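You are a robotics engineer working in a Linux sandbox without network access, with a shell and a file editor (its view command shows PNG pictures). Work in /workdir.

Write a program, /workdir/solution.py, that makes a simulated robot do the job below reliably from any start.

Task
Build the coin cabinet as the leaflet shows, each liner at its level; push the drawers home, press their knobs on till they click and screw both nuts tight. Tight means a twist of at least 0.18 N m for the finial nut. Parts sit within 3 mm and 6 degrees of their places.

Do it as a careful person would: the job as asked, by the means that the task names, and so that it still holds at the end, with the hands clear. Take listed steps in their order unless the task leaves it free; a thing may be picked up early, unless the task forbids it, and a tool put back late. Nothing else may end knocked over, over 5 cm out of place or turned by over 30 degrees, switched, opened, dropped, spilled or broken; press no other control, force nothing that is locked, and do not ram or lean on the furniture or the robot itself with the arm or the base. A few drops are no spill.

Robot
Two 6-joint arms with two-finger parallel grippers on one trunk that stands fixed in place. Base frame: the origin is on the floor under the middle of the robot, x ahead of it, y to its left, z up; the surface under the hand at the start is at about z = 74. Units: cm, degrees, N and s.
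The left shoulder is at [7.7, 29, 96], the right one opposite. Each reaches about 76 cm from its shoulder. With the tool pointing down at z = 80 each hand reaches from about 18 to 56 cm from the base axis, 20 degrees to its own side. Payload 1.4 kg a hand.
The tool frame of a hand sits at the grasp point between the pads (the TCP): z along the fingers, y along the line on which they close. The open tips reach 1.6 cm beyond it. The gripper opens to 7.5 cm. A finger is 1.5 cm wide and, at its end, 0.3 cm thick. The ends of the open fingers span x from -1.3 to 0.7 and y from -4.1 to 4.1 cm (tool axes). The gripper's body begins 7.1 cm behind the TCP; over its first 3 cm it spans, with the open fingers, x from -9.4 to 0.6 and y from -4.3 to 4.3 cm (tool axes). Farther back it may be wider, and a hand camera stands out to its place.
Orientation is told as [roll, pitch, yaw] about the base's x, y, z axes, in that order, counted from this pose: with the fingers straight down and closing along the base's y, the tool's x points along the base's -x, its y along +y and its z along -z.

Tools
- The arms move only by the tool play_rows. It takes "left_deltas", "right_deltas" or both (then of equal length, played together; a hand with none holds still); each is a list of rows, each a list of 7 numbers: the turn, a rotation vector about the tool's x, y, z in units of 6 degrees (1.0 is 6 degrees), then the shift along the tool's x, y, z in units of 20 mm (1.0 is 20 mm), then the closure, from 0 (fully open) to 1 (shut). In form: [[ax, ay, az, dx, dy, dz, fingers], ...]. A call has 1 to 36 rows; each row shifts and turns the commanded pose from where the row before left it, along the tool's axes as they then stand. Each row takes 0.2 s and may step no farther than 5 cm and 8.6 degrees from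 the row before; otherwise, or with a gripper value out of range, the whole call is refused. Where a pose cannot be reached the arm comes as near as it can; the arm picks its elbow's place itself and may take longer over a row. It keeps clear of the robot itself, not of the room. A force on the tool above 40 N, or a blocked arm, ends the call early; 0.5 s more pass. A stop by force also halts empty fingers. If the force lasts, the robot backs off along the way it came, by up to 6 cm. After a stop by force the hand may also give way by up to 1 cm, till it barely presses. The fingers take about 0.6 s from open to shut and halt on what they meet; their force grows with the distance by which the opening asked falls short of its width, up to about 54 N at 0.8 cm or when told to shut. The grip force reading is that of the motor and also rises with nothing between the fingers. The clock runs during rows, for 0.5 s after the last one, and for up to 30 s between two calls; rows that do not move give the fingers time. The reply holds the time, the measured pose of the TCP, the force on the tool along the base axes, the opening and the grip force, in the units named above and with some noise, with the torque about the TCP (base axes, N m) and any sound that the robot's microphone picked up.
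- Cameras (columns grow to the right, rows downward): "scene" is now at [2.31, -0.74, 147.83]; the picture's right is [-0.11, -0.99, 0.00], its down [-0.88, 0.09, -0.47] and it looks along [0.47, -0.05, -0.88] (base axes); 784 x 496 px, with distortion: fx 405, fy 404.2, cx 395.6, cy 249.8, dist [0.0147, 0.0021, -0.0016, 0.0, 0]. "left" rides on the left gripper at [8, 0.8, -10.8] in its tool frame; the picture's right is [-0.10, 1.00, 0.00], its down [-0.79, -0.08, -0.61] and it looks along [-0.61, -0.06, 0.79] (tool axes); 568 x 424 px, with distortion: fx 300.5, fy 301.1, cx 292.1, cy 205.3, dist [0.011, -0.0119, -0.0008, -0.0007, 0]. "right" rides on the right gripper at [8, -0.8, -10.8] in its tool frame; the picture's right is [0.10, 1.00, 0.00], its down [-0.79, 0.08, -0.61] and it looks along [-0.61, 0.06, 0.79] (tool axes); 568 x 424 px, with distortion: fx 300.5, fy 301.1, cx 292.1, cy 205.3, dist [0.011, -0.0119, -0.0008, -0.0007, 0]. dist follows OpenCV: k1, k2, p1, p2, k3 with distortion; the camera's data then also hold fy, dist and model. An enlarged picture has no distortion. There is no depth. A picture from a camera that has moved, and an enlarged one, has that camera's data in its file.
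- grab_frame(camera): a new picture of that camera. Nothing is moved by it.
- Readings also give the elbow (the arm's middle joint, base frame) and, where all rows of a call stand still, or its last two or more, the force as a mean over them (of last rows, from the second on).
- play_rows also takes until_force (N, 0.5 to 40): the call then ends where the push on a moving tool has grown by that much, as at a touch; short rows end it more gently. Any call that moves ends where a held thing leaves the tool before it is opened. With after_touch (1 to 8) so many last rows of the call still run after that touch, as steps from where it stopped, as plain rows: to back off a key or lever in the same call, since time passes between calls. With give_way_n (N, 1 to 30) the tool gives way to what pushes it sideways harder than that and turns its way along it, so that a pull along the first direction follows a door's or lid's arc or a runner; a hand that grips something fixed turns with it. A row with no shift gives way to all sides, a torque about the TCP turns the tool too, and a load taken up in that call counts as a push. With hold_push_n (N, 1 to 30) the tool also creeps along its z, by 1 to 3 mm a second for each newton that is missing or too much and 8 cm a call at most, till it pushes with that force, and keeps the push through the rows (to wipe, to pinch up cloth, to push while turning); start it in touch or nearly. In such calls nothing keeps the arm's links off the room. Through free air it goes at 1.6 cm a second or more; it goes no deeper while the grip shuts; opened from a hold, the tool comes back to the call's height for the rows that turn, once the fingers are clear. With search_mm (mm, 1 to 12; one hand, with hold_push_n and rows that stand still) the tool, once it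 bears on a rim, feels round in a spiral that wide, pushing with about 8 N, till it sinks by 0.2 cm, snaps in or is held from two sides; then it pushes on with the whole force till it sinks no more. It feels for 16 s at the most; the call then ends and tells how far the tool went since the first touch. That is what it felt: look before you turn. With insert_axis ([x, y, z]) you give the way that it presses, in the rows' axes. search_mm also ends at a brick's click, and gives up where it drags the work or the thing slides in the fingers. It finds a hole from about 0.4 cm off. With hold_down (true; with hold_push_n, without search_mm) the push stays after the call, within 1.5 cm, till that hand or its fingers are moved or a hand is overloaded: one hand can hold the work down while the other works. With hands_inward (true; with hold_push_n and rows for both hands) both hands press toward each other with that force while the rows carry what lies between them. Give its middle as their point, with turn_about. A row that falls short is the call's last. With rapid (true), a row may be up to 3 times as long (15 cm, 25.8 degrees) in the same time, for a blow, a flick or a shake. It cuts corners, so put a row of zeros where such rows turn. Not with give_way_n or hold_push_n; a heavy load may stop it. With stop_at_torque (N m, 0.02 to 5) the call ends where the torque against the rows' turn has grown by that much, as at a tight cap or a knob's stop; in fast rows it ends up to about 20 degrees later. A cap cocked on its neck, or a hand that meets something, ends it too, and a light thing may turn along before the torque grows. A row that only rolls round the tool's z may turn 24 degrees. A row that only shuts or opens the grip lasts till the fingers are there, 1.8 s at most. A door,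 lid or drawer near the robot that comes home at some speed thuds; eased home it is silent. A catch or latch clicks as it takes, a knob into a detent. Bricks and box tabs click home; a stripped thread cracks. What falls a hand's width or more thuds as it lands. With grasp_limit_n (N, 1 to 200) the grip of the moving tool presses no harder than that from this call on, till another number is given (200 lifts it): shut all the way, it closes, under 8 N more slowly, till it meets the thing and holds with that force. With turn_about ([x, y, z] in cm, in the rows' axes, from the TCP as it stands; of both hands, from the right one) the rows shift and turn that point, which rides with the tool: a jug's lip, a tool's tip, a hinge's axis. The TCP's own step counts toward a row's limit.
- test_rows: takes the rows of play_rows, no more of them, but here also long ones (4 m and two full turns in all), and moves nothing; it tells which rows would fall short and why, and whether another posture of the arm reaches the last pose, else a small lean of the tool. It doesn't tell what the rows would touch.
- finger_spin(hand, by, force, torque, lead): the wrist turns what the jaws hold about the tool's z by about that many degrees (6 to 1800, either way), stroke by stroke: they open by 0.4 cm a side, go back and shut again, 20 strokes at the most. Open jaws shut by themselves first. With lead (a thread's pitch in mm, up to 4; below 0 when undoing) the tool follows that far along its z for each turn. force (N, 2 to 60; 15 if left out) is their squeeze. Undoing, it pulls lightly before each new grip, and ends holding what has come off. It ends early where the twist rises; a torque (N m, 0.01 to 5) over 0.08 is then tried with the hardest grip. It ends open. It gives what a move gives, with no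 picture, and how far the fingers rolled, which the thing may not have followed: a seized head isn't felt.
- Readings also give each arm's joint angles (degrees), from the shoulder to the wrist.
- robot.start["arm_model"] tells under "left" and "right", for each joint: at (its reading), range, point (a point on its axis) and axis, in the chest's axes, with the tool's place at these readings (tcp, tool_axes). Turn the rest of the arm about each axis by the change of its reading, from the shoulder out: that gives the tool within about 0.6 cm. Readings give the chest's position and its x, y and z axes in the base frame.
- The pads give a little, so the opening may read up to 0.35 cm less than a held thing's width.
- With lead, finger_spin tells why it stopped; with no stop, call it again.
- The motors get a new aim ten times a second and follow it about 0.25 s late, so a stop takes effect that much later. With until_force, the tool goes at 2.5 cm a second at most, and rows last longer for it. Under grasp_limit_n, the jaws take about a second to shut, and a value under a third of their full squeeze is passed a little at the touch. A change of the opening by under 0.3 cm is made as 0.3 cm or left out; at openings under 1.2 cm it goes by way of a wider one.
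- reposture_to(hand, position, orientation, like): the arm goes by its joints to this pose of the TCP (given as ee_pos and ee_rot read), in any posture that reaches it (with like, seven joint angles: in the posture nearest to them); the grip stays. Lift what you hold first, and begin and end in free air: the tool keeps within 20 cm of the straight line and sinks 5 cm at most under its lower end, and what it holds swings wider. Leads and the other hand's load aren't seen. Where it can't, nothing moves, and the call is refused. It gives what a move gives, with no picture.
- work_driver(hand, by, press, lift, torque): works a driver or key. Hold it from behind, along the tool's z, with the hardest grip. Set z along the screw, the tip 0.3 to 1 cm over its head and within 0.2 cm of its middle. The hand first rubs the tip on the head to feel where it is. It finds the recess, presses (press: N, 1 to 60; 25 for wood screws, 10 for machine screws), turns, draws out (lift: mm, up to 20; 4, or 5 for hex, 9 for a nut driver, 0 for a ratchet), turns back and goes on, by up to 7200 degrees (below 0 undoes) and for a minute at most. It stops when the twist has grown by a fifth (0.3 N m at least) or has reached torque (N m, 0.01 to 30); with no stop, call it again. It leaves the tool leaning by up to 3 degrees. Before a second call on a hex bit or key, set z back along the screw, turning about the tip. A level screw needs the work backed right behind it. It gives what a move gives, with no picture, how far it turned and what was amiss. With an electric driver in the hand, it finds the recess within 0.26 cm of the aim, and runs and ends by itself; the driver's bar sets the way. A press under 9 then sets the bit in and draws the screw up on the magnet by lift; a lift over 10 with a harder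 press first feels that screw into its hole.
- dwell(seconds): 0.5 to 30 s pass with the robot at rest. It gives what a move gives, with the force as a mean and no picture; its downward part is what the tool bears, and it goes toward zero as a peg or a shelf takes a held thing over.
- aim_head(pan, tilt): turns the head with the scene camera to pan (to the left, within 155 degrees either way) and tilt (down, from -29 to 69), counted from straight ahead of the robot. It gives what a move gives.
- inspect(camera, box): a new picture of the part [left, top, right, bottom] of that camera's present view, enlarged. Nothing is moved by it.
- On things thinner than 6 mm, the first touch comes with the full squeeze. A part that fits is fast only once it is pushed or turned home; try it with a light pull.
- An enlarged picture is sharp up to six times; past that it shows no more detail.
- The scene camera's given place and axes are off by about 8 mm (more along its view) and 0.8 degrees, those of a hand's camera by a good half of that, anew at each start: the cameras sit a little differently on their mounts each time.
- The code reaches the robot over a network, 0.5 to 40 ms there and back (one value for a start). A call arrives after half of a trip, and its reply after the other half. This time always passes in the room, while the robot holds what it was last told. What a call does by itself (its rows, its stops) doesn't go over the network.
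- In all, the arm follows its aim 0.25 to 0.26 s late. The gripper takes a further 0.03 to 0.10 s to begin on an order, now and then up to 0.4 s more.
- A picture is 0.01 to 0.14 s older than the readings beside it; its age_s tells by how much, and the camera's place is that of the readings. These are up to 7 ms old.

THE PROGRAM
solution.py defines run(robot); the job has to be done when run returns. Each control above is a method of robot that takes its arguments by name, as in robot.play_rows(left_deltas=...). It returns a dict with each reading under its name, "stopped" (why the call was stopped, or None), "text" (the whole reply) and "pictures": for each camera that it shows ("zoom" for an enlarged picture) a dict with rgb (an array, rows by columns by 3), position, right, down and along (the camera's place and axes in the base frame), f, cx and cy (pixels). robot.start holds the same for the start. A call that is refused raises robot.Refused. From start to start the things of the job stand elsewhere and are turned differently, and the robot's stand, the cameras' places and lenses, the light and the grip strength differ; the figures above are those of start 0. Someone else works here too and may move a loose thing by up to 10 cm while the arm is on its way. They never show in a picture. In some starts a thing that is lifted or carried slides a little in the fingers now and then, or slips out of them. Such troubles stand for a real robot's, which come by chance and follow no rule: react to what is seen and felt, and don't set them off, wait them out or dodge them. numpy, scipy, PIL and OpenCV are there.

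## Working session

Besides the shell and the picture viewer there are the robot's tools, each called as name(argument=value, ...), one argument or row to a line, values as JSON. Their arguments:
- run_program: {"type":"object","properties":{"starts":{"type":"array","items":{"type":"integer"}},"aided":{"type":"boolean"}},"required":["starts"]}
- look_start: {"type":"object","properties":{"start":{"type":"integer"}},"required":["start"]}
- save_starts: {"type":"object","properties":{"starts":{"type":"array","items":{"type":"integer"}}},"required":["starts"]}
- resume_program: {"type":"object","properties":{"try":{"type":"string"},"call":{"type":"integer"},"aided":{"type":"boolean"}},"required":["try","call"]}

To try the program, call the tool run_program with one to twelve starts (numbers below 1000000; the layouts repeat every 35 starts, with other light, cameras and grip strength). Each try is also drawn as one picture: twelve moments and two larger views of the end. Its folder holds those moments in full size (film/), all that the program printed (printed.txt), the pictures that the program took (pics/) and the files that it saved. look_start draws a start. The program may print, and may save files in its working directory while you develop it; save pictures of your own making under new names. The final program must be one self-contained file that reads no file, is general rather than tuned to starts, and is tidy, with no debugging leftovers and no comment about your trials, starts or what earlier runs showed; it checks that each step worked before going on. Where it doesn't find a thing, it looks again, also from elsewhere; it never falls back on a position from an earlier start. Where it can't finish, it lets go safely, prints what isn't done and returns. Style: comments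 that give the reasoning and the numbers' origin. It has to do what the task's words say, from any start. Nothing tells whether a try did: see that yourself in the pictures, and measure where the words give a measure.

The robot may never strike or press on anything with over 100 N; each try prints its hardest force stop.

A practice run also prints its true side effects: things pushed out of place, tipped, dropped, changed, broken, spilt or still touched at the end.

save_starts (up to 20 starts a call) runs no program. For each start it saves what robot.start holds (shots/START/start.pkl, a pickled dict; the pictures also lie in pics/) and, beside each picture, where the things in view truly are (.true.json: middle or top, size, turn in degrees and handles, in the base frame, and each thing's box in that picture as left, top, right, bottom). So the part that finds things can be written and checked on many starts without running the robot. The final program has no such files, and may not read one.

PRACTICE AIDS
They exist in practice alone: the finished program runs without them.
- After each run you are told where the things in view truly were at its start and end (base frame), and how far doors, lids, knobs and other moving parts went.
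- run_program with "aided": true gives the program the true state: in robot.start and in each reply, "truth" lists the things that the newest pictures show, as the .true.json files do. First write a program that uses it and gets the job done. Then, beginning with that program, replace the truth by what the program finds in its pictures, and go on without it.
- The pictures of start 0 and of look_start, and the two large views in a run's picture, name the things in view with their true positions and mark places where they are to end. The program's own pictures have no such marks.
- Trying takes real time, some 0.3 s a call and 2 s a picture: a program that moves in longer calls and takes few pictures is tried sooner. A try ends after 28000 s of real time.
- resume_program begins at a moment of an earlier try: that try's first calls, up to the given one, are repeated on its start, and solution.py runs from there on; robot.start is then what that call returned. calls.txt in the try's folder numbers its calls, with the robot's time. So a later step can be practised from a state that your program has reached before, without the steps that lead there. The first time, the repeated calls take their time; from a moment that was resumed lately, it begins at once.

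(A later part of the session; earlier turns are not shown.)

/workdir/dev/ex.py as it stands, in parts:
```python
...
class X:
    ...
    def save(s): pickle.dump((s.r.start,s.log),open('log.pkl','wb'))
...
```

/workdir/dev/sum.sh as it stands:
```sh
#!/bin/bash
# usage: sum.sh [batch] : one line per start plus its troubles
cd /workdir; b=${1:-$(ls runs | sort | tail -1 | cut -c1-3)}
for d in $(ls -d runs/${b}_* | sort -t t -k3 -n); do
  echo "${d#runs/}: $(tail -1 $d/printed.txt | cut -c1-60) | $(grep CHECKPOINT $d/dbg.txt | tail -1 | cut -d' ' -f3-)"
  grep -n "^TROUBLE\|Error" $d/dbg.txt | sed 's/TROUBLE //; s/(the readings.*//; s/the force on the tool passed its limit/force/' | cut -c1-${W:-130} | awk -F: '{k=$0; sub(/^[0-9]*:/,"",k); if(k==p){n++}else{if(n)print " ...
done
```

run_program(
  starts=[42,43,44,45,46,47,48,49,50,51,52,53],
)

```text
start 42: the program ran to its end; ended at 2305 s after 1634 calls; force stops 0; side effects: none; picture: runs/051_start42/film.png
truly, at the start (base frame, cm): cabinet plinth middle [49.8, 3.0, 82.0], turned -77.0 degrees; cabinet side middle [53.2, 41.0, 80.8], turned 180.0 degrees; cabinet side middle [53.2, 23.0, 80.8], turned -180.0 degrees; cabinet back middle [58.7, 32.0, 80.5], turned -90.0 degrees; coin drawer middle [32.3, 39.5, 75.9], turned -90.0 degrees; dime liner middle [42.1, -14.7, 75.7], turned -90.0 degrees; coin drawer middle [32.3, 24.5, 75.9], turned -90.0 degrees; cent liner middle [27.8, -8.7, 75.7], turned 74.0 degrees; coin drawer middle [44.7, 39.5, 75.9], turned -90.0 degrees; nickel liner middle [42.1, -27.7, 75.7], turned -90.0 degrees; coin drawer middle [44.7, 24.5, 75.9], turned -90.0 degrees; quarter liner middle [28.4, -26.7, 75.7], turned 86.0 degrees; cabinet top middle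 [54.3, -17.3, 76.8], turned -90.0 degrees; name board middle [58.7, -34.0, 76.8], turned -90.0 degrees; drawer knob middle [29.5, -37.7, 76.1], turned -90.0 degrees; drawer knob middle [36.9, -37.5, 75.7], turned 54.0 degrees
truly, at the end (base frame, cm): cabinet plinth middle [44.0, 3.7, 82.0], turned -101.0 degrees; cabinet side middle [45.2, 9.9, 81.4], turned -101.0 degrees; cabinet side middle [42.8, -2.4, 81.4], turned 79.0 degrees; coin drawer middle [43.2, 3.9, 79.9], turned -101.0 degrees; coin drawer middle [43.2, 3.9, 76.9], turned -102.0 degrees; coin drawer middle [43.3, 3.9, 85.5], turned -101.0 degrees; coin drawer middle [43.3, 3.8, 82.7], turned -101.0 degrees; cabinet top middle [43.9, 3.8, 88.6], turned -101.0 degrees; name board middle [48.7, 2.9, 89.7], turned -101.0 degrees; drawer knob middle [38.0, 5.0, 77.0], turned 78.0 degrees; drawer knob middle [38.1, 4.9, 85.6], turned -101.0 degrees; drawer knob middle [38.0, 4.8, 80.0], turned 79.0 degrees; drawer knob middle [38.1, 4.8, 82.8], turned -101.0 degrees; finial nut middle [45.2, 10.1, 89.7], turned 96.0 degrees; finial nut middle [42.7, -2.7, 89.7], turned -55.0 degrees; drawer parts board middle [43.5, 32.4, 75.6], turned -90.0 degrees
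liner 2: the red liner is not where or as it was
all done

start 43: the program ran to its end; ended at 2276 s after 1606 calls; force stops 0; side effects: none; picture: runs/051_start43/film.png
truly, at the start (base frame, cm): cabinet plinth middle [52.9, 3.7, 82.0], turned -81.0 degrees; cabinet side middle [53.2, 41.0, 80.8], turned 180.0 degrees; cabinet side middle [53.2, 23.0, 80.8], turned -180.0 degrees; cabinet back middle [58.7, 32.0, 80.5], turned -90.0 degrees; coin drawer middle [32.3, 39.5, 75.9], turned -90.0 degrees; dime liner middle [42.1, -14.7, 75.7], turned -90.0 degrees; coin drawer middle [32.3, 24.5, 75.9], turned -90.0 degrees; cent liner middle [31.3, -14.7, 75.7], turned -90.0 degrees; coin drawer middle [44.7, 39.5, 75.9], turned -90.0 degrees; nickel liner middle [41.9, -26.4, 75.7], turned -91.0 degrees; coin drawer middle [44.7, 24.5, 75.9], turned -90.0 degrees; quarter liner middle [31.3, -27.7, 75.7], turned -90.0 degrees; cabinet top middle [54.3, -17.3, 76.8], turned -90.0 degrees; name board middle [58.7, -34.0, 76.8], turned -90.0 degrees; drawer knob middle [29.5, -37.7, 76.1], turned -90.0 degrees; drawer knob middle [32.9, -36.2, 75.7], turned -90.0 degrees
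truly, at the end (base frame, cm): cabinet plinth middle [44.4, 4.0, 82.0], turned -99.0 degrees; cabinet side middle [45.4, 10.2, 81.4], turned -99.0 degrees; cabinet side middle [43.5, -2.3, 81.4], turned 81.0 degrees; coin drawer middle [43.7, 4.0, 79.9], turned -98.0 degrees; coin drawer middle [43.8, 4.0, 76.9], turned -99.0 degrees; coin drawer middle [43.7, 4.0, 85.5], turned -99.0 degrees; coin drawer middle [43.8, 4.0, 82.7], turned -99.0 degrees; cabinet top middle [44.5, 3.9, 88.6], turned -99.0 degrees; name board middle [49.3, 3.2, 89.7], turned -99.0 degrees; drawer knob middle [38.5, 4.8, 77.0], turned 81.0 degrees; drawer knob middle [38.5, 4.8, 85.6], turned 81.0 degrees; drawer knob middle [38.4, 4.8, 80.0], turned 82.0 degrees; drawer knob middle [38.5, 4.8, 82.8], turned -99.0 degrees; finial nut middle [45.4, 10.4, 89.7], turned 85.0 degrees; finial nut middle [43.4, -2.5, 89.7], turned -4.0 degrees; drawer parts board middle [43.6, 32.4, 75.6], turned -91.0 degrees
liner 3: the blue liner is not where or as it was
all done

start 44: the program ran to its end; ended at 2402 s after 1696 calls; force stops 0; side effects: none; picture: runs/051_start44/film.png
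truly, at the start (base frame, cm): cabinet plinth middle [49.4, 4.3, 82.0], turned 92.0 degrees; cabinet side middle [48.2, 41.0, 80.8], turned 180.0 degrees; cabinet side middle [48.2, 23.0, 80.8], turned -180.0 degrees; cabinet back middle [53.7, 32.0, 80.5], turned -90.0 degrees; coin drawer middle [27.3, 39.5, 75.9], turned -90.0 degrees; dime liner middle [37.1, -14.7, 75.7], turned -90.0 degrees; coin drawer middle [27.3, 24.5, 75.9], turned -90.0 degrees; cent liner middle [23.6, -15.3, 75.7], turned 95.0 degrees; coin drawer middle [39.7, 39.5, 75.9], turned -90.0 degrees; nickel liner middle [37.1, -27.7, 75.7], turned -90.0 degrees; coin drawer middle [39.7, 24.5, 75.9], turned -90.0 degrees; quarter liner middle [23.8, -29.8, 75.7], turned -15.0 degrees; cabinet top middle [49.3, -17.3, 76.8], turned -90.0 degrees; name board middle [53.7, -34.0, 76.8], turned -90.0 degrees; drawer knob middle [24.5, -37.7, 76.1], turned -90.0 degrees; drawer knob middle [33.3, -36.3, 75.8], turned 128.0 degrees
truly, at the end (base frame, cm): cabinet plinth middle [43.7, 3.9, 82.0], turned -98.0 degrees; cabinet side middle [44.6, 10.1, 81.4], turned -98.0 degrees; cabinet side middle [42.8, -2.3, 81.4], turned 81.0 degrees; cabinet back middle [48.4, 3.2, 81.5], turned 82.0 degrees; coin drawer middle [43.0, 4.0, 79.9], turned -98.0 degrees; dime liner middle [43.2, 3.9, 77.1], turned -98.0 degrees; coin drawer middle [43.0, 4.0, 76.9], turned -98.0 degrees; cent liner middle [43.3, 4.0, 80.1], turned -98.0 degrees; coin drawer middle [43.1, 4.0, 85.5], turned -98.0 degrees; nickel liner middle [43.1, 3.9, 82.9], turned -98.0 degrees; coin drawer middle [43.1, 4.0, 82.7], turned -98.0 degrees; cabinet top middle [43.7, 3.9, 88.6], turned -98.0 degrees; name board middle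 [48.4, 3.2, 89.7], turned -98.0 degrees; drawer knob middle [37.8, 4.8, 77.0], turned -98.0 degrees; drawer knob middle [37.8, 4.8, 85.6], turned -98.0 degrees; drawer knob middle [37.8, 4.8, 82.8], turned -98.0 degrees
liner 3: the fingers missed the blue liner
all done

start 45: the program ran to its end; ended at 3056 s after 2315 calls; force stops 0; side effects: none; picture: runs/051_start45/film.png
truly, at the start (base frame, cm): cabinet plinth middle [49.1, 7.7, 82.0], turned 169.0 degrees; cabinet side middle [53.2, 46.0, 80.8], turned -180.0 degrees; cabinet side middle [53.2, 28.0, 80.8], turned -180.0 degrees; cabinet back middle [58.7, 37.0, 80.5], turned -90.0 degrees; coin drawer middle [32.3, 44.5, 75.9], turned -90.0 degrees; dime liner middle [42.1, -9.7, 75.7], turned -90.0 degrees; coin drawer middle [32.3, 29.5, 75.9], turned -90.0 degrees; cent liner middle [31.0, -3.6, 75.7], turned 73.0 degrees; coin drawer middle [44.7, 44.5, 75.9], turned -90.0 degrees; nickel liner middle [42.1, -22.7, 75.7], turned -90.0 degrees; coin drawer middle [44.7, 29.5, 75.9], turned -90.0 degrees; quarter liner middle [31.3, -22.7, 75.7], turned -90.0 degrees; cabinet top middle [54.3, -12.3, 76.8], turned -90.0 degrees; name board middle [58.7, -29.0, 76.8], turned -90.0 degrees; drawer knob middle [29.5, -32.7, 76.1], turned -90.0 degrees; drawer knob middle [36.2, -30.4, 75.7], turned 45.0 degrees
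truly, at the end (base frame, cm): cabinet plinth middle [44.5, 8.5, 82.0], turned -96.0 degrees; cabinet side middle [45.2, 14.7, 81.4], turned -96.0 degrees; cabinet side middle [43.8, 2.3, 81.4], turned 84.0 degrees; cabinet back middle [49.3, 8.0, 81.5], turned 84.0 degrees; coin drawer middle [43.8, 8.6, 79.9], turned -96.0 degrees; dime liner middle [44.0, 8.6, 77.1], turned 84.0 degrees; coin drawer middle [43.9, 8.6, 76.9], turned -96.0 degrees; cent liner middle [44.0, 8.5, 80.1], turned -96.0 degrees; coin drawer middle [43.9, 8.6, 85.5], turned -97.0 degrees; nickel liner middle [44.0, 8.6, 82.9], turned -97.0 degrees; coin drawer middle [43.9, 8.6, 82.7], turned -96.0 degrees; cabinet top middle [44.4, 8.6, 88.6], turned -96.0 degrees; name board middle [49.2, 8.0, 89.7], turned -97.0 degrees; drawer knob middle [38.6, 9.2, 77.0], turned 84.0 degrees; drawer knob middle [38.6, 9.2, 85.6], turned -97.0 degrees; drawer knob middle [38.5, 9.2, 80.0], turned -96.0 degrees
liner 1: the left arm fell short in row 11 (row 11: the arm would meet the other arm; short by 1.7 cm and 5.0 degrees)
liner 1: the left arm fell short in row 11 (row 11: the arm would meet the other arm; short by 1.5 cm and 5.0 degrees)
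drawer 1: the left arm stopped in row 10 (left hand): the held thing left the tool; the commanded pose is now the measured one
drawer 2: the left arm stopped in row 5 (left hand): the held thing left the tool; the commanded pose is now the measured one
liner 3: the blue liner is not where or as it was
drawer 3: the fingers missed the drawer 3
drawer 3: the drawer 3 does not go in
nut 2: the nut 1 is not where or as it was
nut 2: no hand can bring the nut 1 to its place
nut 2: the right arm fell short in row 1 (row 1: the arm is stretched; short by 0.0 cm and 8.0 degrees)
nut 2: the right arm cannot reach there
all done

start 46: the program ran to its end; ended at 2326 s after 1678 calls; force stops 1, the hardest at 40 N; side effects: none; picture: runs/051_start46/film.png
truly, at the start (base frame, cm): cabinet plinth middle [46.1, 9.8, 82.0], turned -89.0 degrees; cabinet side middle [48.2, 46.0, 80.8], turned 180.0 degrees; cabinet side middle [48.2, 28.0, 80.8], turned -180.0 degrees; cabinet back middle [53.7, 37.0, 80.5], turned -90.0 degrees; coin drawer middle [27.3, 44.5, 75.9], turned -90.0 degrees; dime liner middle [34.9, -8.5, 75.7], turned 114.0 degrees; coin drawer middle [27.3, 29.5, 75.9], turned -90.0 degrees; cent liner middle [23.0, -6.6, 75.7], turned -98.0 degrees; coin drawer middle [39.7, 44.5, 75.9], turned -90.0 degrees; nickel liner middle [37.1, -22.7, 75.7], turned -90.0 degrees; coin drawer middle [39.7, 29.5, 75.9], turned -90.0 degrees; quarter liner middle [24.7, -24.6, 75.7], turned 160.0 degrees; cabinet top middle [49.3, -12.3, 76.8], turned -90.0 degrees; name board middle [53.7, -29.0, 76.8], turned -90.0 degrees; drawer knob middle [24.5, -32.7, 76.1], turned -90.0 degrees; drawer knob middle [50.2, -27.0, 75.7], turned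 97.0 degrees
truly, at the end (base frame, cm): cabinet plinth middle [44.7, 8.7, 82.0], turned -101.0 degrees; cabinet side middle [45.9, 14.8, 81.4], turned -100.0 degrees; cabinet side middle [43.6, 2.5, 81.4], turned 80.0 degrees; coin drawer middle [44.0, 8.8, 79.9], turned -101.0 degrees; coin drawer middle [44.0, 8.8, 76.9], turned -101.0 degrees; coin drawer middle [44.0, 8.8, 85.5], turned -101.0 degrees; coin drawer middle [44.0, 8.7, 82.7], turned -101.0 degrees; cabinet top middle [44.6, 8.6, 88.6], turned -100.0 degrees; name board middle [49.3, 7.7, 89.7], turned -100.0 degrees; drawer knob middle [38.8, 9.8, 77.0], turned -101.0 degrees; drawer knob middle [38.8, 9.7, 82.8], turned -101.0 degrees; drawer knob middle [38.8, 9.8, 85.6], turned -101.0 degrees; drawer knob middle [38.8, 9.8, 80.0], turned 79.0 degrees; finial nut middle [45.9, 15.0, 89.7], turned 136.0 degrees; finial nut middle [43.5, 2.3, 89.7], turned -75.0 degrees; drawer parts board middle [38.4, 36.9, 75.6], turned -90.0 degrees
drawer 1: the left arm stopped in row 1 (left hand): the force on the tool passed its limit at 40 N (the readings are from after the stop); the commanded pose is now the measured one
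all done

start 47: the program ran to its end; ended at 2287 s after 1633 calls; force stops 0; side effects: none; picture: runs/051_start47/film.png
truly, at the start (base frame, cm): cabinet plinth middle [55.8, -1.0, 82.0], turned 72.0 degrees; cabinet side middle [58.2, 36.0, 80.8], turned 180.0 degrees; cabinet side middle [58.2, 18.0, 80.8], turned -180.0 degrees; cabinet back middle [63.7, 27.0, 80.5], turned -90.0 degrees; coin drawer middle [37.3, 34.5, 75.9], turned -90.0 degrees; dime liner middle [47.1, -19.7, 75.7], turned -90.0 degrees; coin drawer middle [37.3, 19.5, 75.9], turned -90.0 degrees; cent liner middle [33.9, -21.8, 75.7], turned 5.0 degrees; coin drawer middle [49.7, 34.5, 75.9], turned -90.0 degrees; nickel liner middle [47.1, -32.7, 75.7], turned -90.0 degrees; coin drawer middle [49.7, 19.5, 75.9], turned -90.0 degrees; quarter liner middle [36.3, -32.7, 75.7], turned -90.0 degrees; cabinet top middle [59.3, -22.3, 76.8], turned -90.0 degrees; name board middle [63.7, -39.0, 76.8], turned -90.0 degrees; drawer knob middle [46.3, -40.5, 75.7], turned 168.0 degrees; drawer knob middle [39.7, -42.7, 76.1], turned -90.0 degrees
truly, at the end (base frame, cm): cabinet plinth middle [44.1, -1.3, 82.0], turned -99.0 degrees; cabinet side middle [45.1, 4.9, 81.4], turned -99.0 degrees; cabinet side middle [43.1, -7.5, 81.4], turned 81.0 degrees; cabinet back middle [48.9, -2.1, 81.5], turned -99.0 degrees; coin drawer middle [43.4, -1.2, 79.9], turned -99.0 degrees; coin drawer middle [43.4, -1.3, 76.9], turned -99.0 degrees; coin drawer middle [43.4, -1.3, 85.5], turned -99.0 degrees; coin drawer middle [43.4, -1.2, 82.7], turned -99.0 degrees; cabinet top middle [44.0, -1.3, 88.6], turned -99.0 degrees; name board middle [48.7, -2.0, 89.7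], turned -99.0 degrees; drawer knob middle [38.2, -0.5, 85.6], turned 81.0 degrees; drawer knob middle [38.2, -0.4, 77.0], turned -99.0 degrees; drawer knob middle [38.1, -0.4, 80.0], turned -99.0 degrees; drawer knob middle [38.2, -0.3, 82.8], turned 81.0 degrees; finial nut middle [45.1, 5.1, 89.7], turned -91.0 degrees; finial nut middle [43.1, -7.7, 89.7], turned -123.0 degrees
drawer 3: the right arm fell short in row 4 (row 4: the arm would meet the other arm; short by 3.1 cm and 1.0 degrees)
nut 2: the nut 1 is not where or as it was
all done

start 48: the program ran to its end; ended at 2185 s after 1523 calls; force stops 0; side effects: none; picture: runs/051_start48/film.png
truly, at the start (base frame, cm): cabinet plinth middle [50.5, 8.3, 82.0], turned 17.0 degrees; cabinet side middle [53.2, 46.0, 80.8], turned -180.0 degrees; cabinet side middle [53.2, 28.0, 80.8], turned -180.0 degrees; cabinet back middle [58.7, 37.0, 80.5], turned -90.0 degrees; coin drawer middle [32.3, 44.5, 75.9], turned -90.0 degrees; dime liner middle [41.0, -10.1, 75.7], turned -89.0 degrees; coin drawer middle [32.3, 29.5, 75.9], turned -90.0 degrees; cent liner middle [28.1, -11.0, 75.7], turned 168.0 degrees; coin drawer middle [44.7, 44.5, 75.9], turned -90.0 degrees; nickel liner middle [41.3, -23.1, 75.7], turned -89.0 degrees; coin drawer middle [44.7, 29.5, 75.9], turned -90.0 degrees; quarter liner middle [30.5, -23.3, 75.7], turned -89.0 degrees; cabinet top middle [53.2, -12.4, 76.8], turned -89.0 degrees; name board middle [58.0, -29.0, 76.8], turned -89.0 degrees; drawer knob middle [28.9, -33.3, 76.1], turned -89.0 degrees; drawer knob middle [34.1, -33.2, 76.1], turned -89.0 degrees
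truly, at the end (base frame, cm): cabinet plinth middle [43.6, 8.6, 82.0], turned -98.0 degrees; cabinet side middle [44.5, 14.8, 81.4], turned -98.0 degrees; cabinet side middle [42.8, 2.4, 81.4], turned 82.0 degrees; cabinet back middle [48.4, 7.9, 81.5], turned 82.0 degrees; coin drawer middle [43.0, 8.7, 79.9], turned -98.0 degrees; coin drawer middle [43.0, 8.7, 76.9], turned -98.0 degrees; coin drawer middle [42.9, 8.6, 85.5], turned -98.0 degrees; coin drawer middle [43.0, 8.7, 82.7], turned -98.0 degrees; cabinet top middle [43.7, 8.6, 88.6], turned -98.0 degrees; name board middle [48.4, 7.8, 89.7], turned -98.0 degrees; drawer knob middle [37.7, 9.4, 77.0], turned 82.0 degrees; drawer knob middle [37.7, 9.5, 80.0], turned 82.0 degrees; drawer knob middle [37.6, 9.4, 85.6], turned -98.0 degrees; drawer knob middle [37.7, 9.5, 82.8], turned -98.0 degrees; finial nut middle [44.5, 15.0, 89.7], turned -85.0 degrees; finial nut middle [42.7, 2.1, 89.7], turned -19.0 degrees
drawer 3: the left arm stopped in row 4 (left hand): the held thing left the tool; the commanded pose is now the measured one
drawer 4: the left arm stopped in row 5 (left hand): the held thing left the tool; the commanded pose is now the measured one
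all done

start 49: the program ran to its end; ended at 2319 s after 1654 calls; force stops 0; side effects: none; picture: runs/051_start49/film.png
truly, at the start (base frame, cm): cabinet plinth middle [43.9, 4.5, 82.0], turned -96.0 degrees; cabinet side middle [48.2, 41.0, 80.8], turned 180.0 degrees; cabinet side middle [48.2, 23.0, 80.8], turned -180.0 degrees; cabinet back middle [53.7, 32.0, 80.5], turned -90.0 degrees; coin drawer middle [27.3, 39.5, 75.9], turned -90.0 degrees; dime liner middle [37.1, -14.7, 75.7], turned -90.0 degrees; coin drawer middle [27.3, 24.5, 75.9], turned -90.0 degrees; cent liner middle [26.3, -14.7, 75.7], turned -90.0 degrees; coin drawer middle [39.7, 39.5, 75.9], turned -90.0 degrees; nickel liner middle [37.1, -27.7, 75.7], turned -90.0 degrees; coin drawer middle [39.7, 24.5, 75.9], turned -90.0 degrees; quarter liner middle [25.8, -29.9, 75.7], turned 175.0 degrees; cabinet top middle [49.3, -17.3, 76.8], turned -90.0 degrees; name board middle [53.7, -34.0, 76.8], turned -90.0 degrees; drawer knob middle [24.5, -37.7, 76.1], turned -90.0 degrees; drawer knob middle [32.2, -37.3, 75.7], turned 62.0 degrees
truly, at the end (base frame, cm): cabinet plinth middle [45.4, 3.5, 82.0], turned -98.0 degrees; cabinet side middle [46.3, 9.7, 81.4], turned -98.0 degrees; cabinet side middle [44.6, -2.7, 81.4], turned 81.0 degrees; cabinet back middle [50.2, 2.8, 81.5], turned 82.0 degrees; coin drawer middle [44.8, 3.6, 79.9], turned -98.0 degrees; dime liner middle [44.9, 3.5, 77.1], turned -98.0 degrees; coin drawer middle [44.8, 3.6, 76.9], turned -98.0 degrees; cent liner middle [44.9, 3.5, 80.1], turned 82.0 degrees; coin drawer middle [44.8, 3.6, 85.5], turned -98.0 degrees; nickel liner middle [44.9, 3.6, 82.9], turned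 -98.0 degrees; coin drawer middle [44.8, 3.6, 82.7], turned -98.0 degrees; cabinet top middle [45.3, 3.5, 88.6], turned -98.0 degrees; name board middle [50.1, 2.9, 89.7], turned -98.0 degrees; drawer knob middle [39.5, 4.4, 77.0], turned -98.0 degrees; drawer knob middle [39.5, 4.4, 85.6], turned -98.0 degrees; drawer knob middle [39.5, 4.3, 80.0], turned 82.0 degrees
knob 3: the right arm stopped in row 18 (right hand): the held thing left the tool; the commanded pose is now the measured one
knob 3: the knob 4 is not where or as it was
knob 4: the knob 3 is not where or as it was
all done

start 50: the program ran to its end; ended at 2186 s after 1581 calls; force stops 0; side effects: none; picture: runs/051_start50/film.png
truly, at the start (base frame, cm): cabinet plinth middle [50.7, -6.6, 82.0], turned 79.0 degrees; cabinet side middle [53.2, 31.0, 80.8], turned 180.0 degrees; cabinet side middle [53.2, 13.0, 80.8], turned -180.0 degrees; cabinet back middle [58.7, 22.0, 80.5], turned -90.0 degrees; coin drawer middle [32.3, 29.5, 75.9], turned -90.0 degrees; dime liner middle [42.1, -24.7, 75.7], turned -90.0 degrees; coin drawer middle [32.3, 14.5, 75.9], turned -90.0 degrees; cent liner middle [31.3, -24.7, 75.7], turned -90.0 degrees; coin drawer middle [44.7, 29.5, 75.9], turned -90.0 degrees; nickel liner middle [42.1, -37.7, 75.7], turned -90.0 degrees; coin drawer middle [44.7, 14.5, 75.9], turned -90.0 degrees; quarter liner middle [31.3, -37.7, 75.7], turned -90.0 degrees; cabinet top middle [54.3, -27.3, 76.8], turned -90.0 degrees; name board middle [58.7, -44.0, 76.8], turned -90.0 degrees; drawer knob middle [29.5, -47.7, 76.1], turned -90.0 degrees; drawer knob middle [34.7, -47.7, 76.1], turned -90.0 degrees
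truly, at the end (base frame, cm): cabinet plinth middle [44.1, -6.4, 82.0], turned -101.0 degrees; cabinet side middle [45.4, -0.3, 81.4], turned -101.0 degrees; cabinet side middle [43.0, -12.6, 81.4], turned 79.0 degrees; coin drawer middle [43.5, -6.3, 79.9], turned -101.0 degrees; coin drawer middle [43.5, -6.3, 76.9], turned -101.0 degrees; coin drawer middle [43.5, -6.3, 85.5], turned -101.0 degrees; coin drawer middle [43.5, -6.3, 82.7], turned -101.0 degrees; cabinet top middle [44.1, -6.4, 88.6], turned -101.0 degrees; name board middle [48.8, -7.3, 89.7], turned -101.0 degrees; drawer knob middle [38.2, -5.3, 77.0], turned -101.0 degrees; drawer knob middle [38.2, -5.3, 80.0], turned -101.0 degrees; drawer knob middle [38.2, -5.3, 82.8], turned 79.0 degrees; drawer knob middle [38.3, -5.3, 85.6], turned 79.0 degrees; finial nut middle [45.4, 0.0, 89.7], turned -51.0 degrees; finial nut middle [42.9, -12.8, 89.7], turned -17.0 degrees; liner parts board middle [43.4, -34.9, 75.0], turned -92.0 degrees
all done

start 51: the program ran to its end; ended at 2609 s after 1916 calls; force stops 0; side effects: none; picture: runs/051_start51/film.png
truly, at the start (base frame, cm): cabinet plinth middle [56.6, 14.0, 82.0], turned -99.0 degrees; cabinet side middle [58.2, 51.0, 80.8], turned 180.0 degrees; cabinet side middle [58.2, 33.0, 80.8], turned -180.0 degrees; cabinet back middle [63.7, 42.0, 80.5], turned -90.0 degrees; coin drawer middle [37.3, 49.5, 75.9], turned -90.0 degrees; dime liner middle [47.1, -4.7, 75.7], turned -90.0 degrees; coin drawer middle [37.3, 34.5, 75.9], turned -90.0 degrees; cent liner middle [35.9, 2.5, 75.6], turned 1.0 degrees; coin drawer middle [49.7, 49.5, 75.9], turned -90.0 degrees; nickel liner middle [47.1, -17.7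, 75.7], turned -90.0 degrees; coin drawer middle [49.7, 34.5, 75.9], turned -90.0 degrees; quarter liner middle [36.3, -17.7, 75.7], turned -90.0 degrees; cabinet top middle [59.3, -7.3, 76.8], turned -90.0 degrees; name board middle [63.7, -24.0, 76.8], turned -90.0 degrees; drawer knob middle [37.7, -27.2, 75.7], turned -7.0 degrees; drawer knob middle [41.1, -24.1, 75.7], turned -44.0 degrees
truly, at the end (base frame, cm): cabinet plinth middle [44.3, 14.4, 82.0], turned -100.0 degrees; cabinet side middle [45.3, 20.6, 81.4], turned -99.0 degrees; cabinet side middle [43.3, 8.2, 81.4], turned 81.0 degrees; cabinet back middle [49.0, 13.7, 81.5], turned 80.0 degrees; coin drawer middle [43.6, 14.5, 79.9], turned -100.0 degrees; coin drawer middle [43.6, 14.5, 76.9], turned -100.0 degrees; coin drawer middle [43.6, 14.5, 85.5], turned -100.0 degrees; coin drawer middle [43.6, 14.5, 82.7], turned -100.0 degrees; cabinet top middle [44.2, 14.4, 88.6], turned -99.0 degrees; name board middle [49.0, 13.6, 89.7], turned -99.0 degrees; drawer knob middle [38.3, 15.3, 80.0], turned -100.0 degrees; drawer knob middle [38.4, 15.4, 77.0], turned 80.0 degrees; drawer knob middle [38.4, 15.4, 82.8], turned -100.0 degrees; drawer knob middle [38.3, 15.4, 85.6], turned -100.0 degrees; finial nut middle [45.3, 20.8, 89.7], turned 43.0 degrees; finial nut middle [43.2, 8.0, 89.7], turned 4.0 degrees
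liner 3: the blue liner is not where or as it was
drawer 4: the fingers missed the drawer 4
drawer 4: the fingers missed the drawer 4
drawer 4: the fingers missed the drawer 4
knob 2: there is no room for that grip on the knob 2
knob 3: the knob 1 is not where or as it was
knob 4: no hand reaches there
knob 4: no hand reaches there
knob 4: no hand reaches there
knob 4: no hand reaches there
knob 4: the knob 1 is not where or as it was
screw 2: the left arm cannot reach there
screw 2: the left arm cannot reach there
all done

start 52: the program ran to its end; ended at 2319 s after 1667 calls; force stops 4, the hardest at 40 N; side effects: none; picture: runs/051_start52/film.png
truly, at the start (base frame, cm): cabinet plinth middle [46.3, -3.0, 82.0], turned -93.0 degrees; cabinet side middle [48.0, 35.5, 80.8], turned -179.0 degrees; cabinet side middle [48.2, 17.5, 80.8], turned -179.0 degrees; cabinet back middle [53.6, 26.5, 80.5], turned -89.0 degrees; coin drawer middle [27.1, 33.8, 75.9], turned -89.0 degrees; dime liner middle [37.1, -19.7, 75.7], turned -90.0 degrees; coin drawer middle [27.2, 18.8, 75.9], turned -89.0 degrees; cent liner middle [26.3, -19.7, 75.7], turned -90.0 degrees; coin drawer middle [39.5, 33.9, 75.9], turned -89.0 degrees; nickel liner middle [37.1, -32.7, 75.7], turned -90.0 degrees; coin drawer middle [39.6, 18.9, 75.9], turned -89.0 degrees; quarter liner middle [26.3, -32.7, 75.7], turned -90.0 degrees; cabinet top middle [49.3, -22.3, 76.8], turned -90.0 degrees; name board middle [53.7, -39.0, 76.8], turned -90.0 degrees; drawer knob middle [24.5, -42.7, 76.1], turned -90.0 degrees; drawer knob middle [29.7, -42.7, 76.1], turned -90.0 degrees
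truly, at the end (base frame, cm): cabinet plinth middle [44.2, -1.7, 82.0], turned -100.0 degrees; cabinet side middle [45.3, 4.5, 81.4], turned -100.0 degrees; cabinet side middle [43.1, -7.9, 81.4], turned 80.0 degrees; cabinet back middle [48.9, -2.5, 81.5], turned -100.0 degrees; coin drawer middle [43.5, -1.5, 79.9], turned -100.0 degrees; dime liner middle [43.6, -1.5, 77.1], turned -100.0 degrees; coin drawer middle [43.5, -1.6, 76.9], turned -100.0 degrees; cent liner middle [43.6, -1.5, 80.1], turned 80.0 degrees; coin drawer middle [43.5, -1.6, 85.5], turned -100.0 degrees; nickel liner middle [43.6, -1.5, 82.9], turned 80.0 degrees; coin drawer middle [43.5, -1.5, 82.7], turned -100.0 degrees; cabinet top middle [44.2, -1.7, 88.6], turned -100.0 degrees; name board middle [49.0, -2.5, 89.7], turned -100.0 degrees; drawer knob middle [38.3, -0.7, 77.0], turned -100.0 degrees; drawer knob middle [38.3, -0.6, 80.0], turned 80.0 degrees; drawer knob middle [38.3, -0.7, 85.6], turned 80.0 degrees
plinth: the left arm stopped in row 6 (left hand): the force on the tool passed its limit at 40 N (the readings are from after the stop); the commanded pose is now the measured one
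drawer 2: the left arm stopped in row 1 (left hand): the force on the tool passed its limit at 40 N (the readings are from after the stop); the commanded pose is now the measured one
drawer 2: the left arm stopped in row 1 (left hand): the force on the tool passed its limit at 40 N (the readings are from after the stop); the commanded pose is now the measured one
all done

start 53: the program ran to its end; ended at 2749 s after 2018 calls; force stops 0; side effects: none; picture: runs/051_start53/film.png
truly, at the start (base frame, cm): cabinet plinth middle [51.2, 11.6, 82.0], turned -173.0 degrees; cabinet side middle [53.2, 51.0, 80.8], turned 180.0 degrees; cabinet side middle [53.2, 33.0, 80.8], turned -180.0 degrees; cabinet back middle [58.7, 42.0, 80.5], turned -90.0 degrees; coin drawer middle [32.3, 49.5, 75.9], turned -90.0 degrees; dime liner middle [42.1, -4.7, 75.7], turned -90.0 degrees; coin drawer middle [32.3, 34.5, 75.9], turned -90.0 degrees; cent liner middle [31.5, 0.0, 75.7], turned 101.0 degrees; coin drawer middle [44.7, 49.5, 75.9], turned -90.0 degrees; nickel liner middle [42.1, -17.7, 75.7], turned -90.0 degrees; coin drawer middle [44.7, 34.5, 75.9], turned -90.0 degrees; quarter liner middle [30.1, -17.7, 75.7], turned -120.0 degrees; cabinet top middle [54.3, -7.3, 76.8], turned -90.0 degrees; name board middle [58.7, -24.0, 76.8], turned -90.0 degrees; drawer knob middle [43.8, -25.4, 75.7], turned 32.0 degrees; drawer knob middle [30.8, -29.7, 75.7], turned 175.0 degrees
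truly, at the end (base frame, cm): cabinet plinth middle [46.2, 13.1, 82.0], turned -97.0 degrees; cabinet side middle [47.0, 19.3, 81.4], turned -97.0 degrees; cabinet side middle [45.4, 6.9, 81.4], turned 82.0 degrees; coin drawer middle [45.5, 13.3, 79.9], turned -97.0 degrees; coin drawer middle [45.5, 13.2, 76.9], turned -98.0 degrees; coin drawer middle [45.5, 13.3, 85.5], turned -97.0 degrees; coin drawer middle [45.5, 13.2, 82.7], turned -97.0 degrees; cabinet top middle [46.1, 13.2, 88.6], turned -97.0 degrees; name board middle [50.9, 12.6, 89.7], turned -97.0 degrees; drawer knob middle [40.2, 13.9, 80.0], turned -97.0 degrees; drawer knob middle [40.2, 13.9, 85.6], turned -97.0 degrees; drawer knob middle [40.2, 13.9, 82.8], turned -98.0 degrees; drawer knob middle [40.2, 13.9, 77.0], turned 82.0 degrees; finial nut middle [47.0, 19.6, 89.7], turned 133.0 degrees; finial nut middle [45.3, 6.7, 89.7], turned -129.0 degrees; drawer parts board middle [43.4, 42.2, 75.6], turned -92.0 degrees
knob 1: there is no room for that grip on the knob 2
knob 3: the knob 3 does not go in
knob 3: the knob 3 is not where or as it was
nut 1: the right arm stopped in row 13 (right hand): the held thing left the tool; the commanded pose is now the measured one
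nut 2: the left arm stopped in row 3 (left hand): the held thing left the tool; the commanded pose is now the measured one
nut 2: the nut 2 is not where or as it was
all done
```

```bash
cd /workdir; ls runs/051_start44 | tr '\n' ' '; echo; ls runs/051_start44/film; dev/sum.sh 051 | cut -c1-200; for s in 42 43 44 45 46 47 48 49 50 51 52 53; do echo $s $(grep -c snap runs/051_start$s/dbg.txt) $(grep -c 'hold down' runs/051_start$s/dbg.txt) $(grep -c 'REPLY grab\|REPLY insp' runs/051_start$s/dbg.txt) $(grep '^  nut ' runs/051_start$s/dbg.txt | tr '\n' ' '); done
```

```text
calls.txt ck_back.pkl ck_board.pkl ck_check.pkl ck_drawer_1.pkl ck_drawer_2.pkl ck_drawer_3.pkl ck_drawer_4.pkl ck_end.pkl ck_knob_1.pkl ck_knob_2.pkl ck_knob_3.pkl ck_knob_4.pkl ck_left_side.pkl ck_left_tray_back.pkl ck_left_tray_near.pkl ck_liner_1.pkl ck_liner_2.pkl ck_liner_3.pkl ck_liner_4.pkl ck_nut_1.pkl ck_nut_2.pkl ck_plinth.pkl ck_push_1.pkl ck_push_2.pkl ck_push_3.pkl ck_push_4.pkl ck_right_side.pkl ck_right_tray_back.pkl ck_right_tray_near.pkl ck_screw_1.pkl ck_screw_2.pkl ck_survey.pkl ck_top.pkl ck_turn_cabinet.pkl dbg.txt film film.png pics printed.txt s solution.py 
00_0s.png
01_41s.png
02_125s.png
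03_204s.png
04_323s.png
05_622s.png
06_769s.png
07_1037s.png
08_1281s.png
09_1594s.png
10_2190s.png
11_2402s.png
051_start42: all done | end call 1631 real 3483 t 2295.4
   468:liner 2 the red liner is not where or as it was 
051_start43: all done | end call 1603 real 3486 t 2266.6
   677:liner 3 the blue liner is not where or as it was 
051_start44: all done | end call 1692 real 3530 t 2392.3
   665:liner 3 the fingers missed the blue liner 
051_start45: all done | end call 2311 real 4188 t 3046.3
   406:liner 1 the left arm fell short in row 11 (row 11: the arm would meet the other arm; short by 1.7 cm and 5.0 degrees) 
   429:liner 1 the left arm fell short in row 11 (row 11: the arm would meet the other arm; short by 1.5 cm and 5.0 degrees) 
   516:drawer 1 the left arm stopped in row 10 (left hand): the held thing left the tool; the commanded pose is now the measured one 
   708:drawer 2 the left arm stopped in row 5 (left hand): the held thing left the tool; the commanded pose is now the measured one 
   807:liner 3 the blue liner is not where or as it was 
   900:drawer 3 the fingers missed the drawer 3 
   1111:drawer 3 the drawer 3 does not go in 
   1917:nut 2 the nut 1 is not where or as it was 
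   1923:nut 2 no hand can bring the nut 1 to its place 
   1939:nut 2 the right arm fell short in row 1 (row 1: the arm is stretched; short by 0.0 cm and 8.0 degrees) 
   1952:nut 2 the right arm cannot reach there 
051_start46: all done | end call 1658 real 3580 t 2297.2
   376:drawer 1 the left arm stopped in row 1 (left hand): force at 40 N 
051_start47: all done | end call 1630 real 3406 t 2277.7
   693:drawer 3 the right arm fell short in row 4 (row 4: the arm would meet the other arm; short by 3.1 cm and 1.0 degrees) 
   1344:nut 2 the nut 1 is not where or as it was 
051_start48: all done | end call 1520 real 3280 t 2176.8
   667:drawer 3 the left arm stopped in row 4 (left hand): the held thing left the tool; the commanded pose is now the measured one 
   803:drawer 4 the left arm stopped in row 5 (left hand): the held thing left the tool; the commanded pose is now the measured one 
051_start49: all done | end call 1650 real 3509 t 2309.2
   1058:knob 3 the right arm stopped in row 18 (right hand): the held thing left the tool; the commanded pose is now the measured one
   1117:knob 3 the knob 4 is not where or as it was 
   1219:knob 4 the knob 3 is not where or as it was 
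051_start50: all done | end call 1577 real 3278 t 2177.0
051_start51: all done | end call 1913 real 3922 t 2599.7
   642:liner 3 the blue liner is not where or as it was 
   835:drawer 4 the fingers missed the drawer 4 
     +2
   1157:knob 2 there is no room for that grip on the knob 2 
   1288:knob 3 the knob 1 is not where or as it was 
   1451:knob 4 no hand reaches there 
     +3
   1532:knob 4 the knob 1 is not where or as it was 
   1888:screw 2 the left arm cannot reach there 
     +1
051_start52: all done | end call 1663 real 3441 t 2309.4
   111:plinth the left arm stopped in row 6 (left hand): force at 40 N 
   547:drawer 2 the left arm stopped in row 1 (left hand): force at 40 N 
     +1
051_start53: all done | end call 2015 real 4012 t 2739.6
   893:knob 1 there is no room for that grip on the knob 2 
   1294:knob 3 the knob 3 does not go in 
   1367:knob 3 the knob 3 is not where or as it was 
   1588:nut 1 the right arm stopped in row 13 (right hand): the held thing left the tool; the commanded pose is now the measured one 
   1683:nut 2 the left arm stopped in row 3 (left hand): the held thing left the tool; the commanded pose is now the measured one 
   1762:nut 2 the nut 2 is not where or as it was 
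42 8 0 0 nut True [ 0.11 -6.58 -0.03] nut True [ 0.16 6.49 -0.12]
43 8 0 0 nut True [-0.01 -6.45 0.04] nut True [ 0.09 6.56 -0.08]
44 8 0 0 nut True [ 0.07 -6.54 0.07] nut True [ 0.27 6.63 -0.05]
45 7 0 0 nut True [ 0.17 -6.52 0.08] nut True [0.23 6.59 0.04]
46 8 0 0 nut True [-0.09 -6.56 0.08] nut True [ 0.02 6.47 -0.07]
47 8 0 0 nut True [ 0.07 -6.56 -0.13] nut True [ 0.06 6.56 -0.08]
48 7 0 0 nut True [ 0.03 -6.52 0.08] nut True [ 0.07 6.61 -0.11]
49 8 0 0 nut True [ 0.17 -6.5 0.03] nut True [ 0.25 6.61 -0.08]
50 8 0 0 nut True [-0.06 -6.5 -0.02] nut True [-0. 6.57 -0.02]
51 7 0 0 nut True [ 0.11 -6.53 -0.06] nut True [ 0.17 6.48 -0.1 ]
52 8 0 0 nut True [-0.14 -6.51 -0.33] nut True [-0.22 6.47 -0.18]
53 8 2 0 nut True [-0. -6.52 -0.07] nut True [ 0.06 6.47 -0.03]
```

```bash
cd /workdir; for s in 42 43 44 45 46 47 48 49 50 51 52 53; do echo $s $(grep -c 'REPLY.*snap' runs/051_start$s/dbg.txt) "| $(grep -i 'REPLY.*\(crack\|thud\|strip\)' runs/051_start$s/dbg.txt | cut -c1-120 | tr '\n' ' ')"; done; python3 - <<'E'
from PIL import Image
import glob
ims=[]
for s in (44,45,49,52):
    im=Image.open(f'/workdir/runs/051_start{s}/film.png'); w,h=im.size
    ims.append(im.crop((0,600,w,h)))
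W=ims[0].size[0];H=ims[0].size[1]
out=Image.new('RGB',(W,H*4))
for i,im in enumerate(ims): out.paste(im,(0,i*H))
out.save('/workdir/v/a.jpg',quality=88)
E
```

```text
42 4 | 
43 4 | 
44 4 | 
45 4 | 
46 4 | 
47 4 | 
48 4 | 
49 4 |       REPLY play_rows stopped in row 18 (right hand): the held thing left the tool; the commanded pose is now the measur 
50 4 | 
51 4 | 
52 4 | 
53 4 |       REPLY play_rows stopped in row 13 (right hand): the held thing left the tool; the commanded pose is now the measur 
```

View /workdir/v/a.jpg

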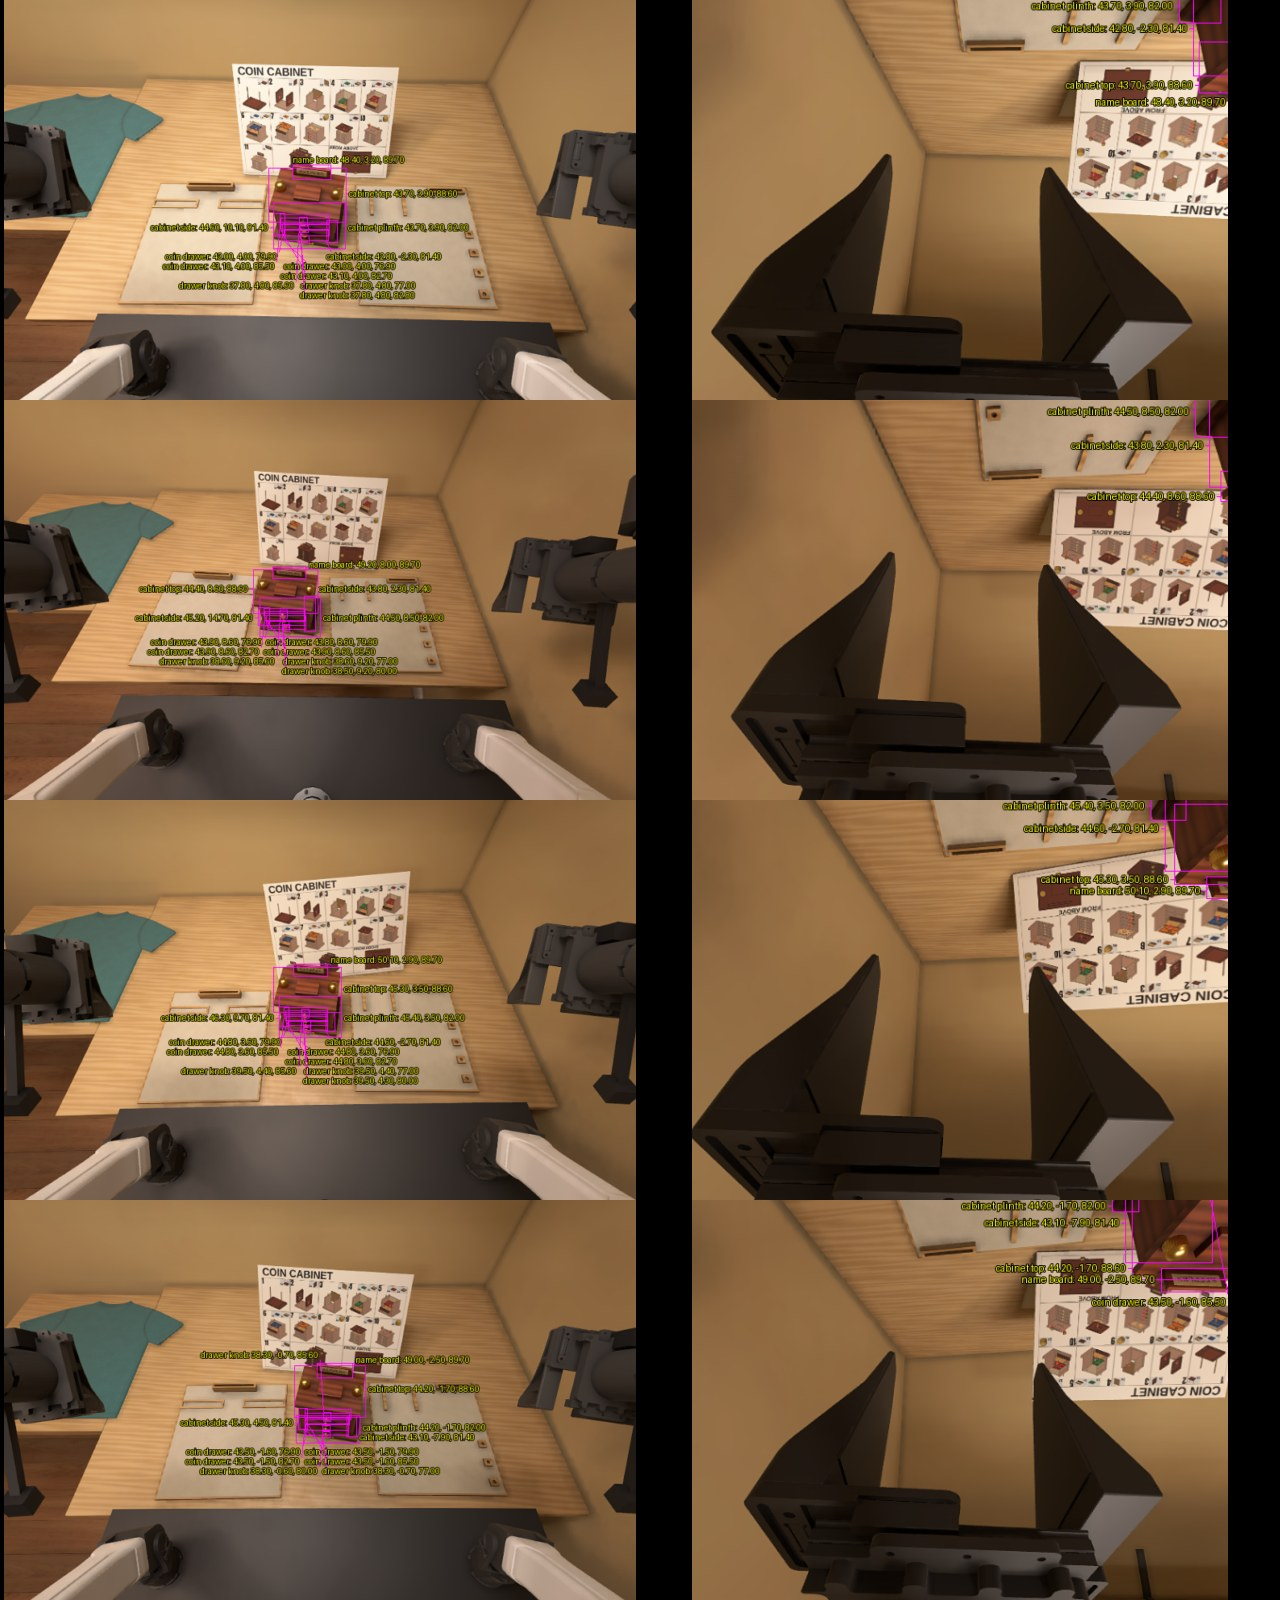

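```bash
cd /workdir; W=200 dev/l 051_start46 360 400; echo; W=200 dev/l 051_start52 95 125; echo;  W=200 dev/l 051_start52 535 590
```

```text
361   fed in: off 0.16
362  look #33 c347 True [0.92] left [-0.03 -0. -0.06 0.04 0.14 -0.07] right [-0.02 0.02 0.02 0.07 0.08 -0.03] 
365  placed green liner True off 0.20 [ 0.05 -0.01 0.12 0.63 0.23 0.14]
366 === CHECKPOINT drawer 1 call 347 real 593 t 422.9
367 TAKE drawer 1 left score -5.6 tcp [4. 5.47 2.2 ] z [ 0. 0. -1.] x [-1. 0. 0.] to (array([25.11, 9.14, 74. ]), 0)
370  look #34 c352 True [0.98] left [-0.05 -0.11 0.05 -0.34 0.09 -0.05] 
372  look #35 c355 True [0.98] left [ 0.01 -0.01 -0. 0.02 -0.03 0.03] 
374  at grip, miss [-0.29 -0.03 0.13 -0.23 0.72 -0.3 ] opening 2.31
375       REPLY play_rows stopped in row 1 (left hand): the force on the tool passed its limit at 40 N (the readings are from after the stop); the commanded pose is now the measured one {'stopped in r
376 TROUBLE drawer 1 the left arm stopped in row 1 (left hand): the force on the tool passed its limit at 40 N (the readings are from after the stop); the commanded pose is now the measured one 
394 TAKE drawer 1 left score -5.8 tcp [ 9.33 -0.18 2.35] z [ 0. 0.5 -0.87] x [-0. 0.87 0.5 ] to (array([30.02, 10.73, 74. ]), 150)
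396  look #36 c384 True [0.89] left [ 0.12 -0.03 0.02 -0.15 -0.44 0.3 ] 
398  at grip, miss [-0.04 0.32 0.3 1.47 0.25 -0.58] opening 2.28
400 PUT drawer 1 left [30.02 10.73 74. ] 0

95 plinth True 6.647767293996317 -3.123915092037521
96 GRIP left -0.033242928198342965 [0. 0. 0.] z [ 0.24 -0.66 -0.71] x [-0.24 0.66 -0.71]
98  look #5 c34 True [0.94] left [ 0.06 0.19 -0.19 0.52 0.31 0.02] 
100  at grip, miss [ 0.05 0.03 -0.02 -0.17 -0.31 -0.31] opening 2.30
102 GRIP right -0.033273280818655375 [0. 0. 0.] z [ 0.24 0.66 -0.71] x [-0.24 -0.66 -0.71]
104  look #6 c42 True [0.94] right [-0.15 -0.27 -0.23 -0.75 0.37 -0.04] 
106  at grip, miss [-0.02 0.02 0.06 -0.09 -0.25 0.09] opening 2.30
108       REPLY play_rows stopped in row 5 (right hand): the force on the tool passed its limit at 40 N (the readings are from after the stop); the commanded pose is now the measured one {'stopped in 
109  carried [-0.19 -1.34 2.18 -5.99 0.96 -3.43] [-0.54 -1.16 0.03 -3.23 3.59 -1.54] [0.53, 0.5]
110       REPLY play_rows stopped in row 6 (left hand): the force on the tool passed its limit at 40 N (the readings are from after the stop); the commanded pose is now the measured one {'stopped in r
111 TROUBLE plinth the left arm stopped in row 6 (left hand): the force on the tool passed its limit at 40 N (the readings are from after the stop); the commanded pose is now the measured one 

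535   fed in: off 0.12
536  look #51 c527 True [0.91] left [ 0.05 0. -0.09 -0.07 -0.19 0.15] 
539  placed red liner True off 0.12 [ 0.02 0.04 0.1 0.16 -0. 0.08]
540 === CHECKPOINT drawer 2 call 527 real 867 t 643.3
541 TAKE drawer 2 left score -5.7 tcp [4. 5.47 2.2 ] z [ 0. 0. -1.] x [-1. 0. 0.] to (array([24.26, 2.32, 74. ]), -60)
543  look #52 c531 True [0.98] left [-0.02 -0.04 0.02 -0.18 0.02 -0.09] 
545  at grip, miss [-0.29 -0.06 0.16 -0.38 1.1 0.01] opening 2.31
546       REPLY play_rows stopped in row 1 (left hand): the force on the tool passed its limit at 40 N (the readings are from after the stop); the commanded pose is now the measured one {'stopped in r
547 TROUBLE drawer 2 the left arm stopped in row 1 (left hand): the force on the tool passed its limit at 40 N (the readings are from after the stop); the commanded pose is now the measured one 
563 TAKE drawer 2 left score -5.1 tcp [ 4. -5.47 2.2 ] z [ 0. 0. -1.] x [-1. 0. 0.] to (array([26.48, 4.59, 74. ]), -30)
565  look #53 c561 True [0.97] left [ 0.04 -0.02 0.09 -0.11 -0.1 0.15] 
567  at grip, miss [-0.28 0.03 0.15 0.3 0.76 0.18] opening 2.31
568       REPLY play_rows stopped in row 1 (left hand): the force on the tool passed its limit at 40 N (the readings are from after the stop); the commanded pose is now the measured one {'stopped in r
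569 TROUBLE drawer 2 the left arm stopped in row 1 (left hand): the force on the tool passed its limit at 40 N (the readings are from after the stop); the commanded pose is now the measured one 
585 TAKE drawer 2 left score -5.3 tcp [ 9.33 -0.07 2.24] z [ 0. 0.26 -0.97] x [-0. 0.97 0.26] to (array([26.48, 4.59, 74. ]), -30)
587  look #54 c591 True [0.86, 0.86, 0.87] left [ 0.13 -0.08 -0.03 -0.3 -0.39 0.17] 
589  at grip, miss [-0.16 0.23 0.15 0.81 0.11 0.11] opening 2.28
```

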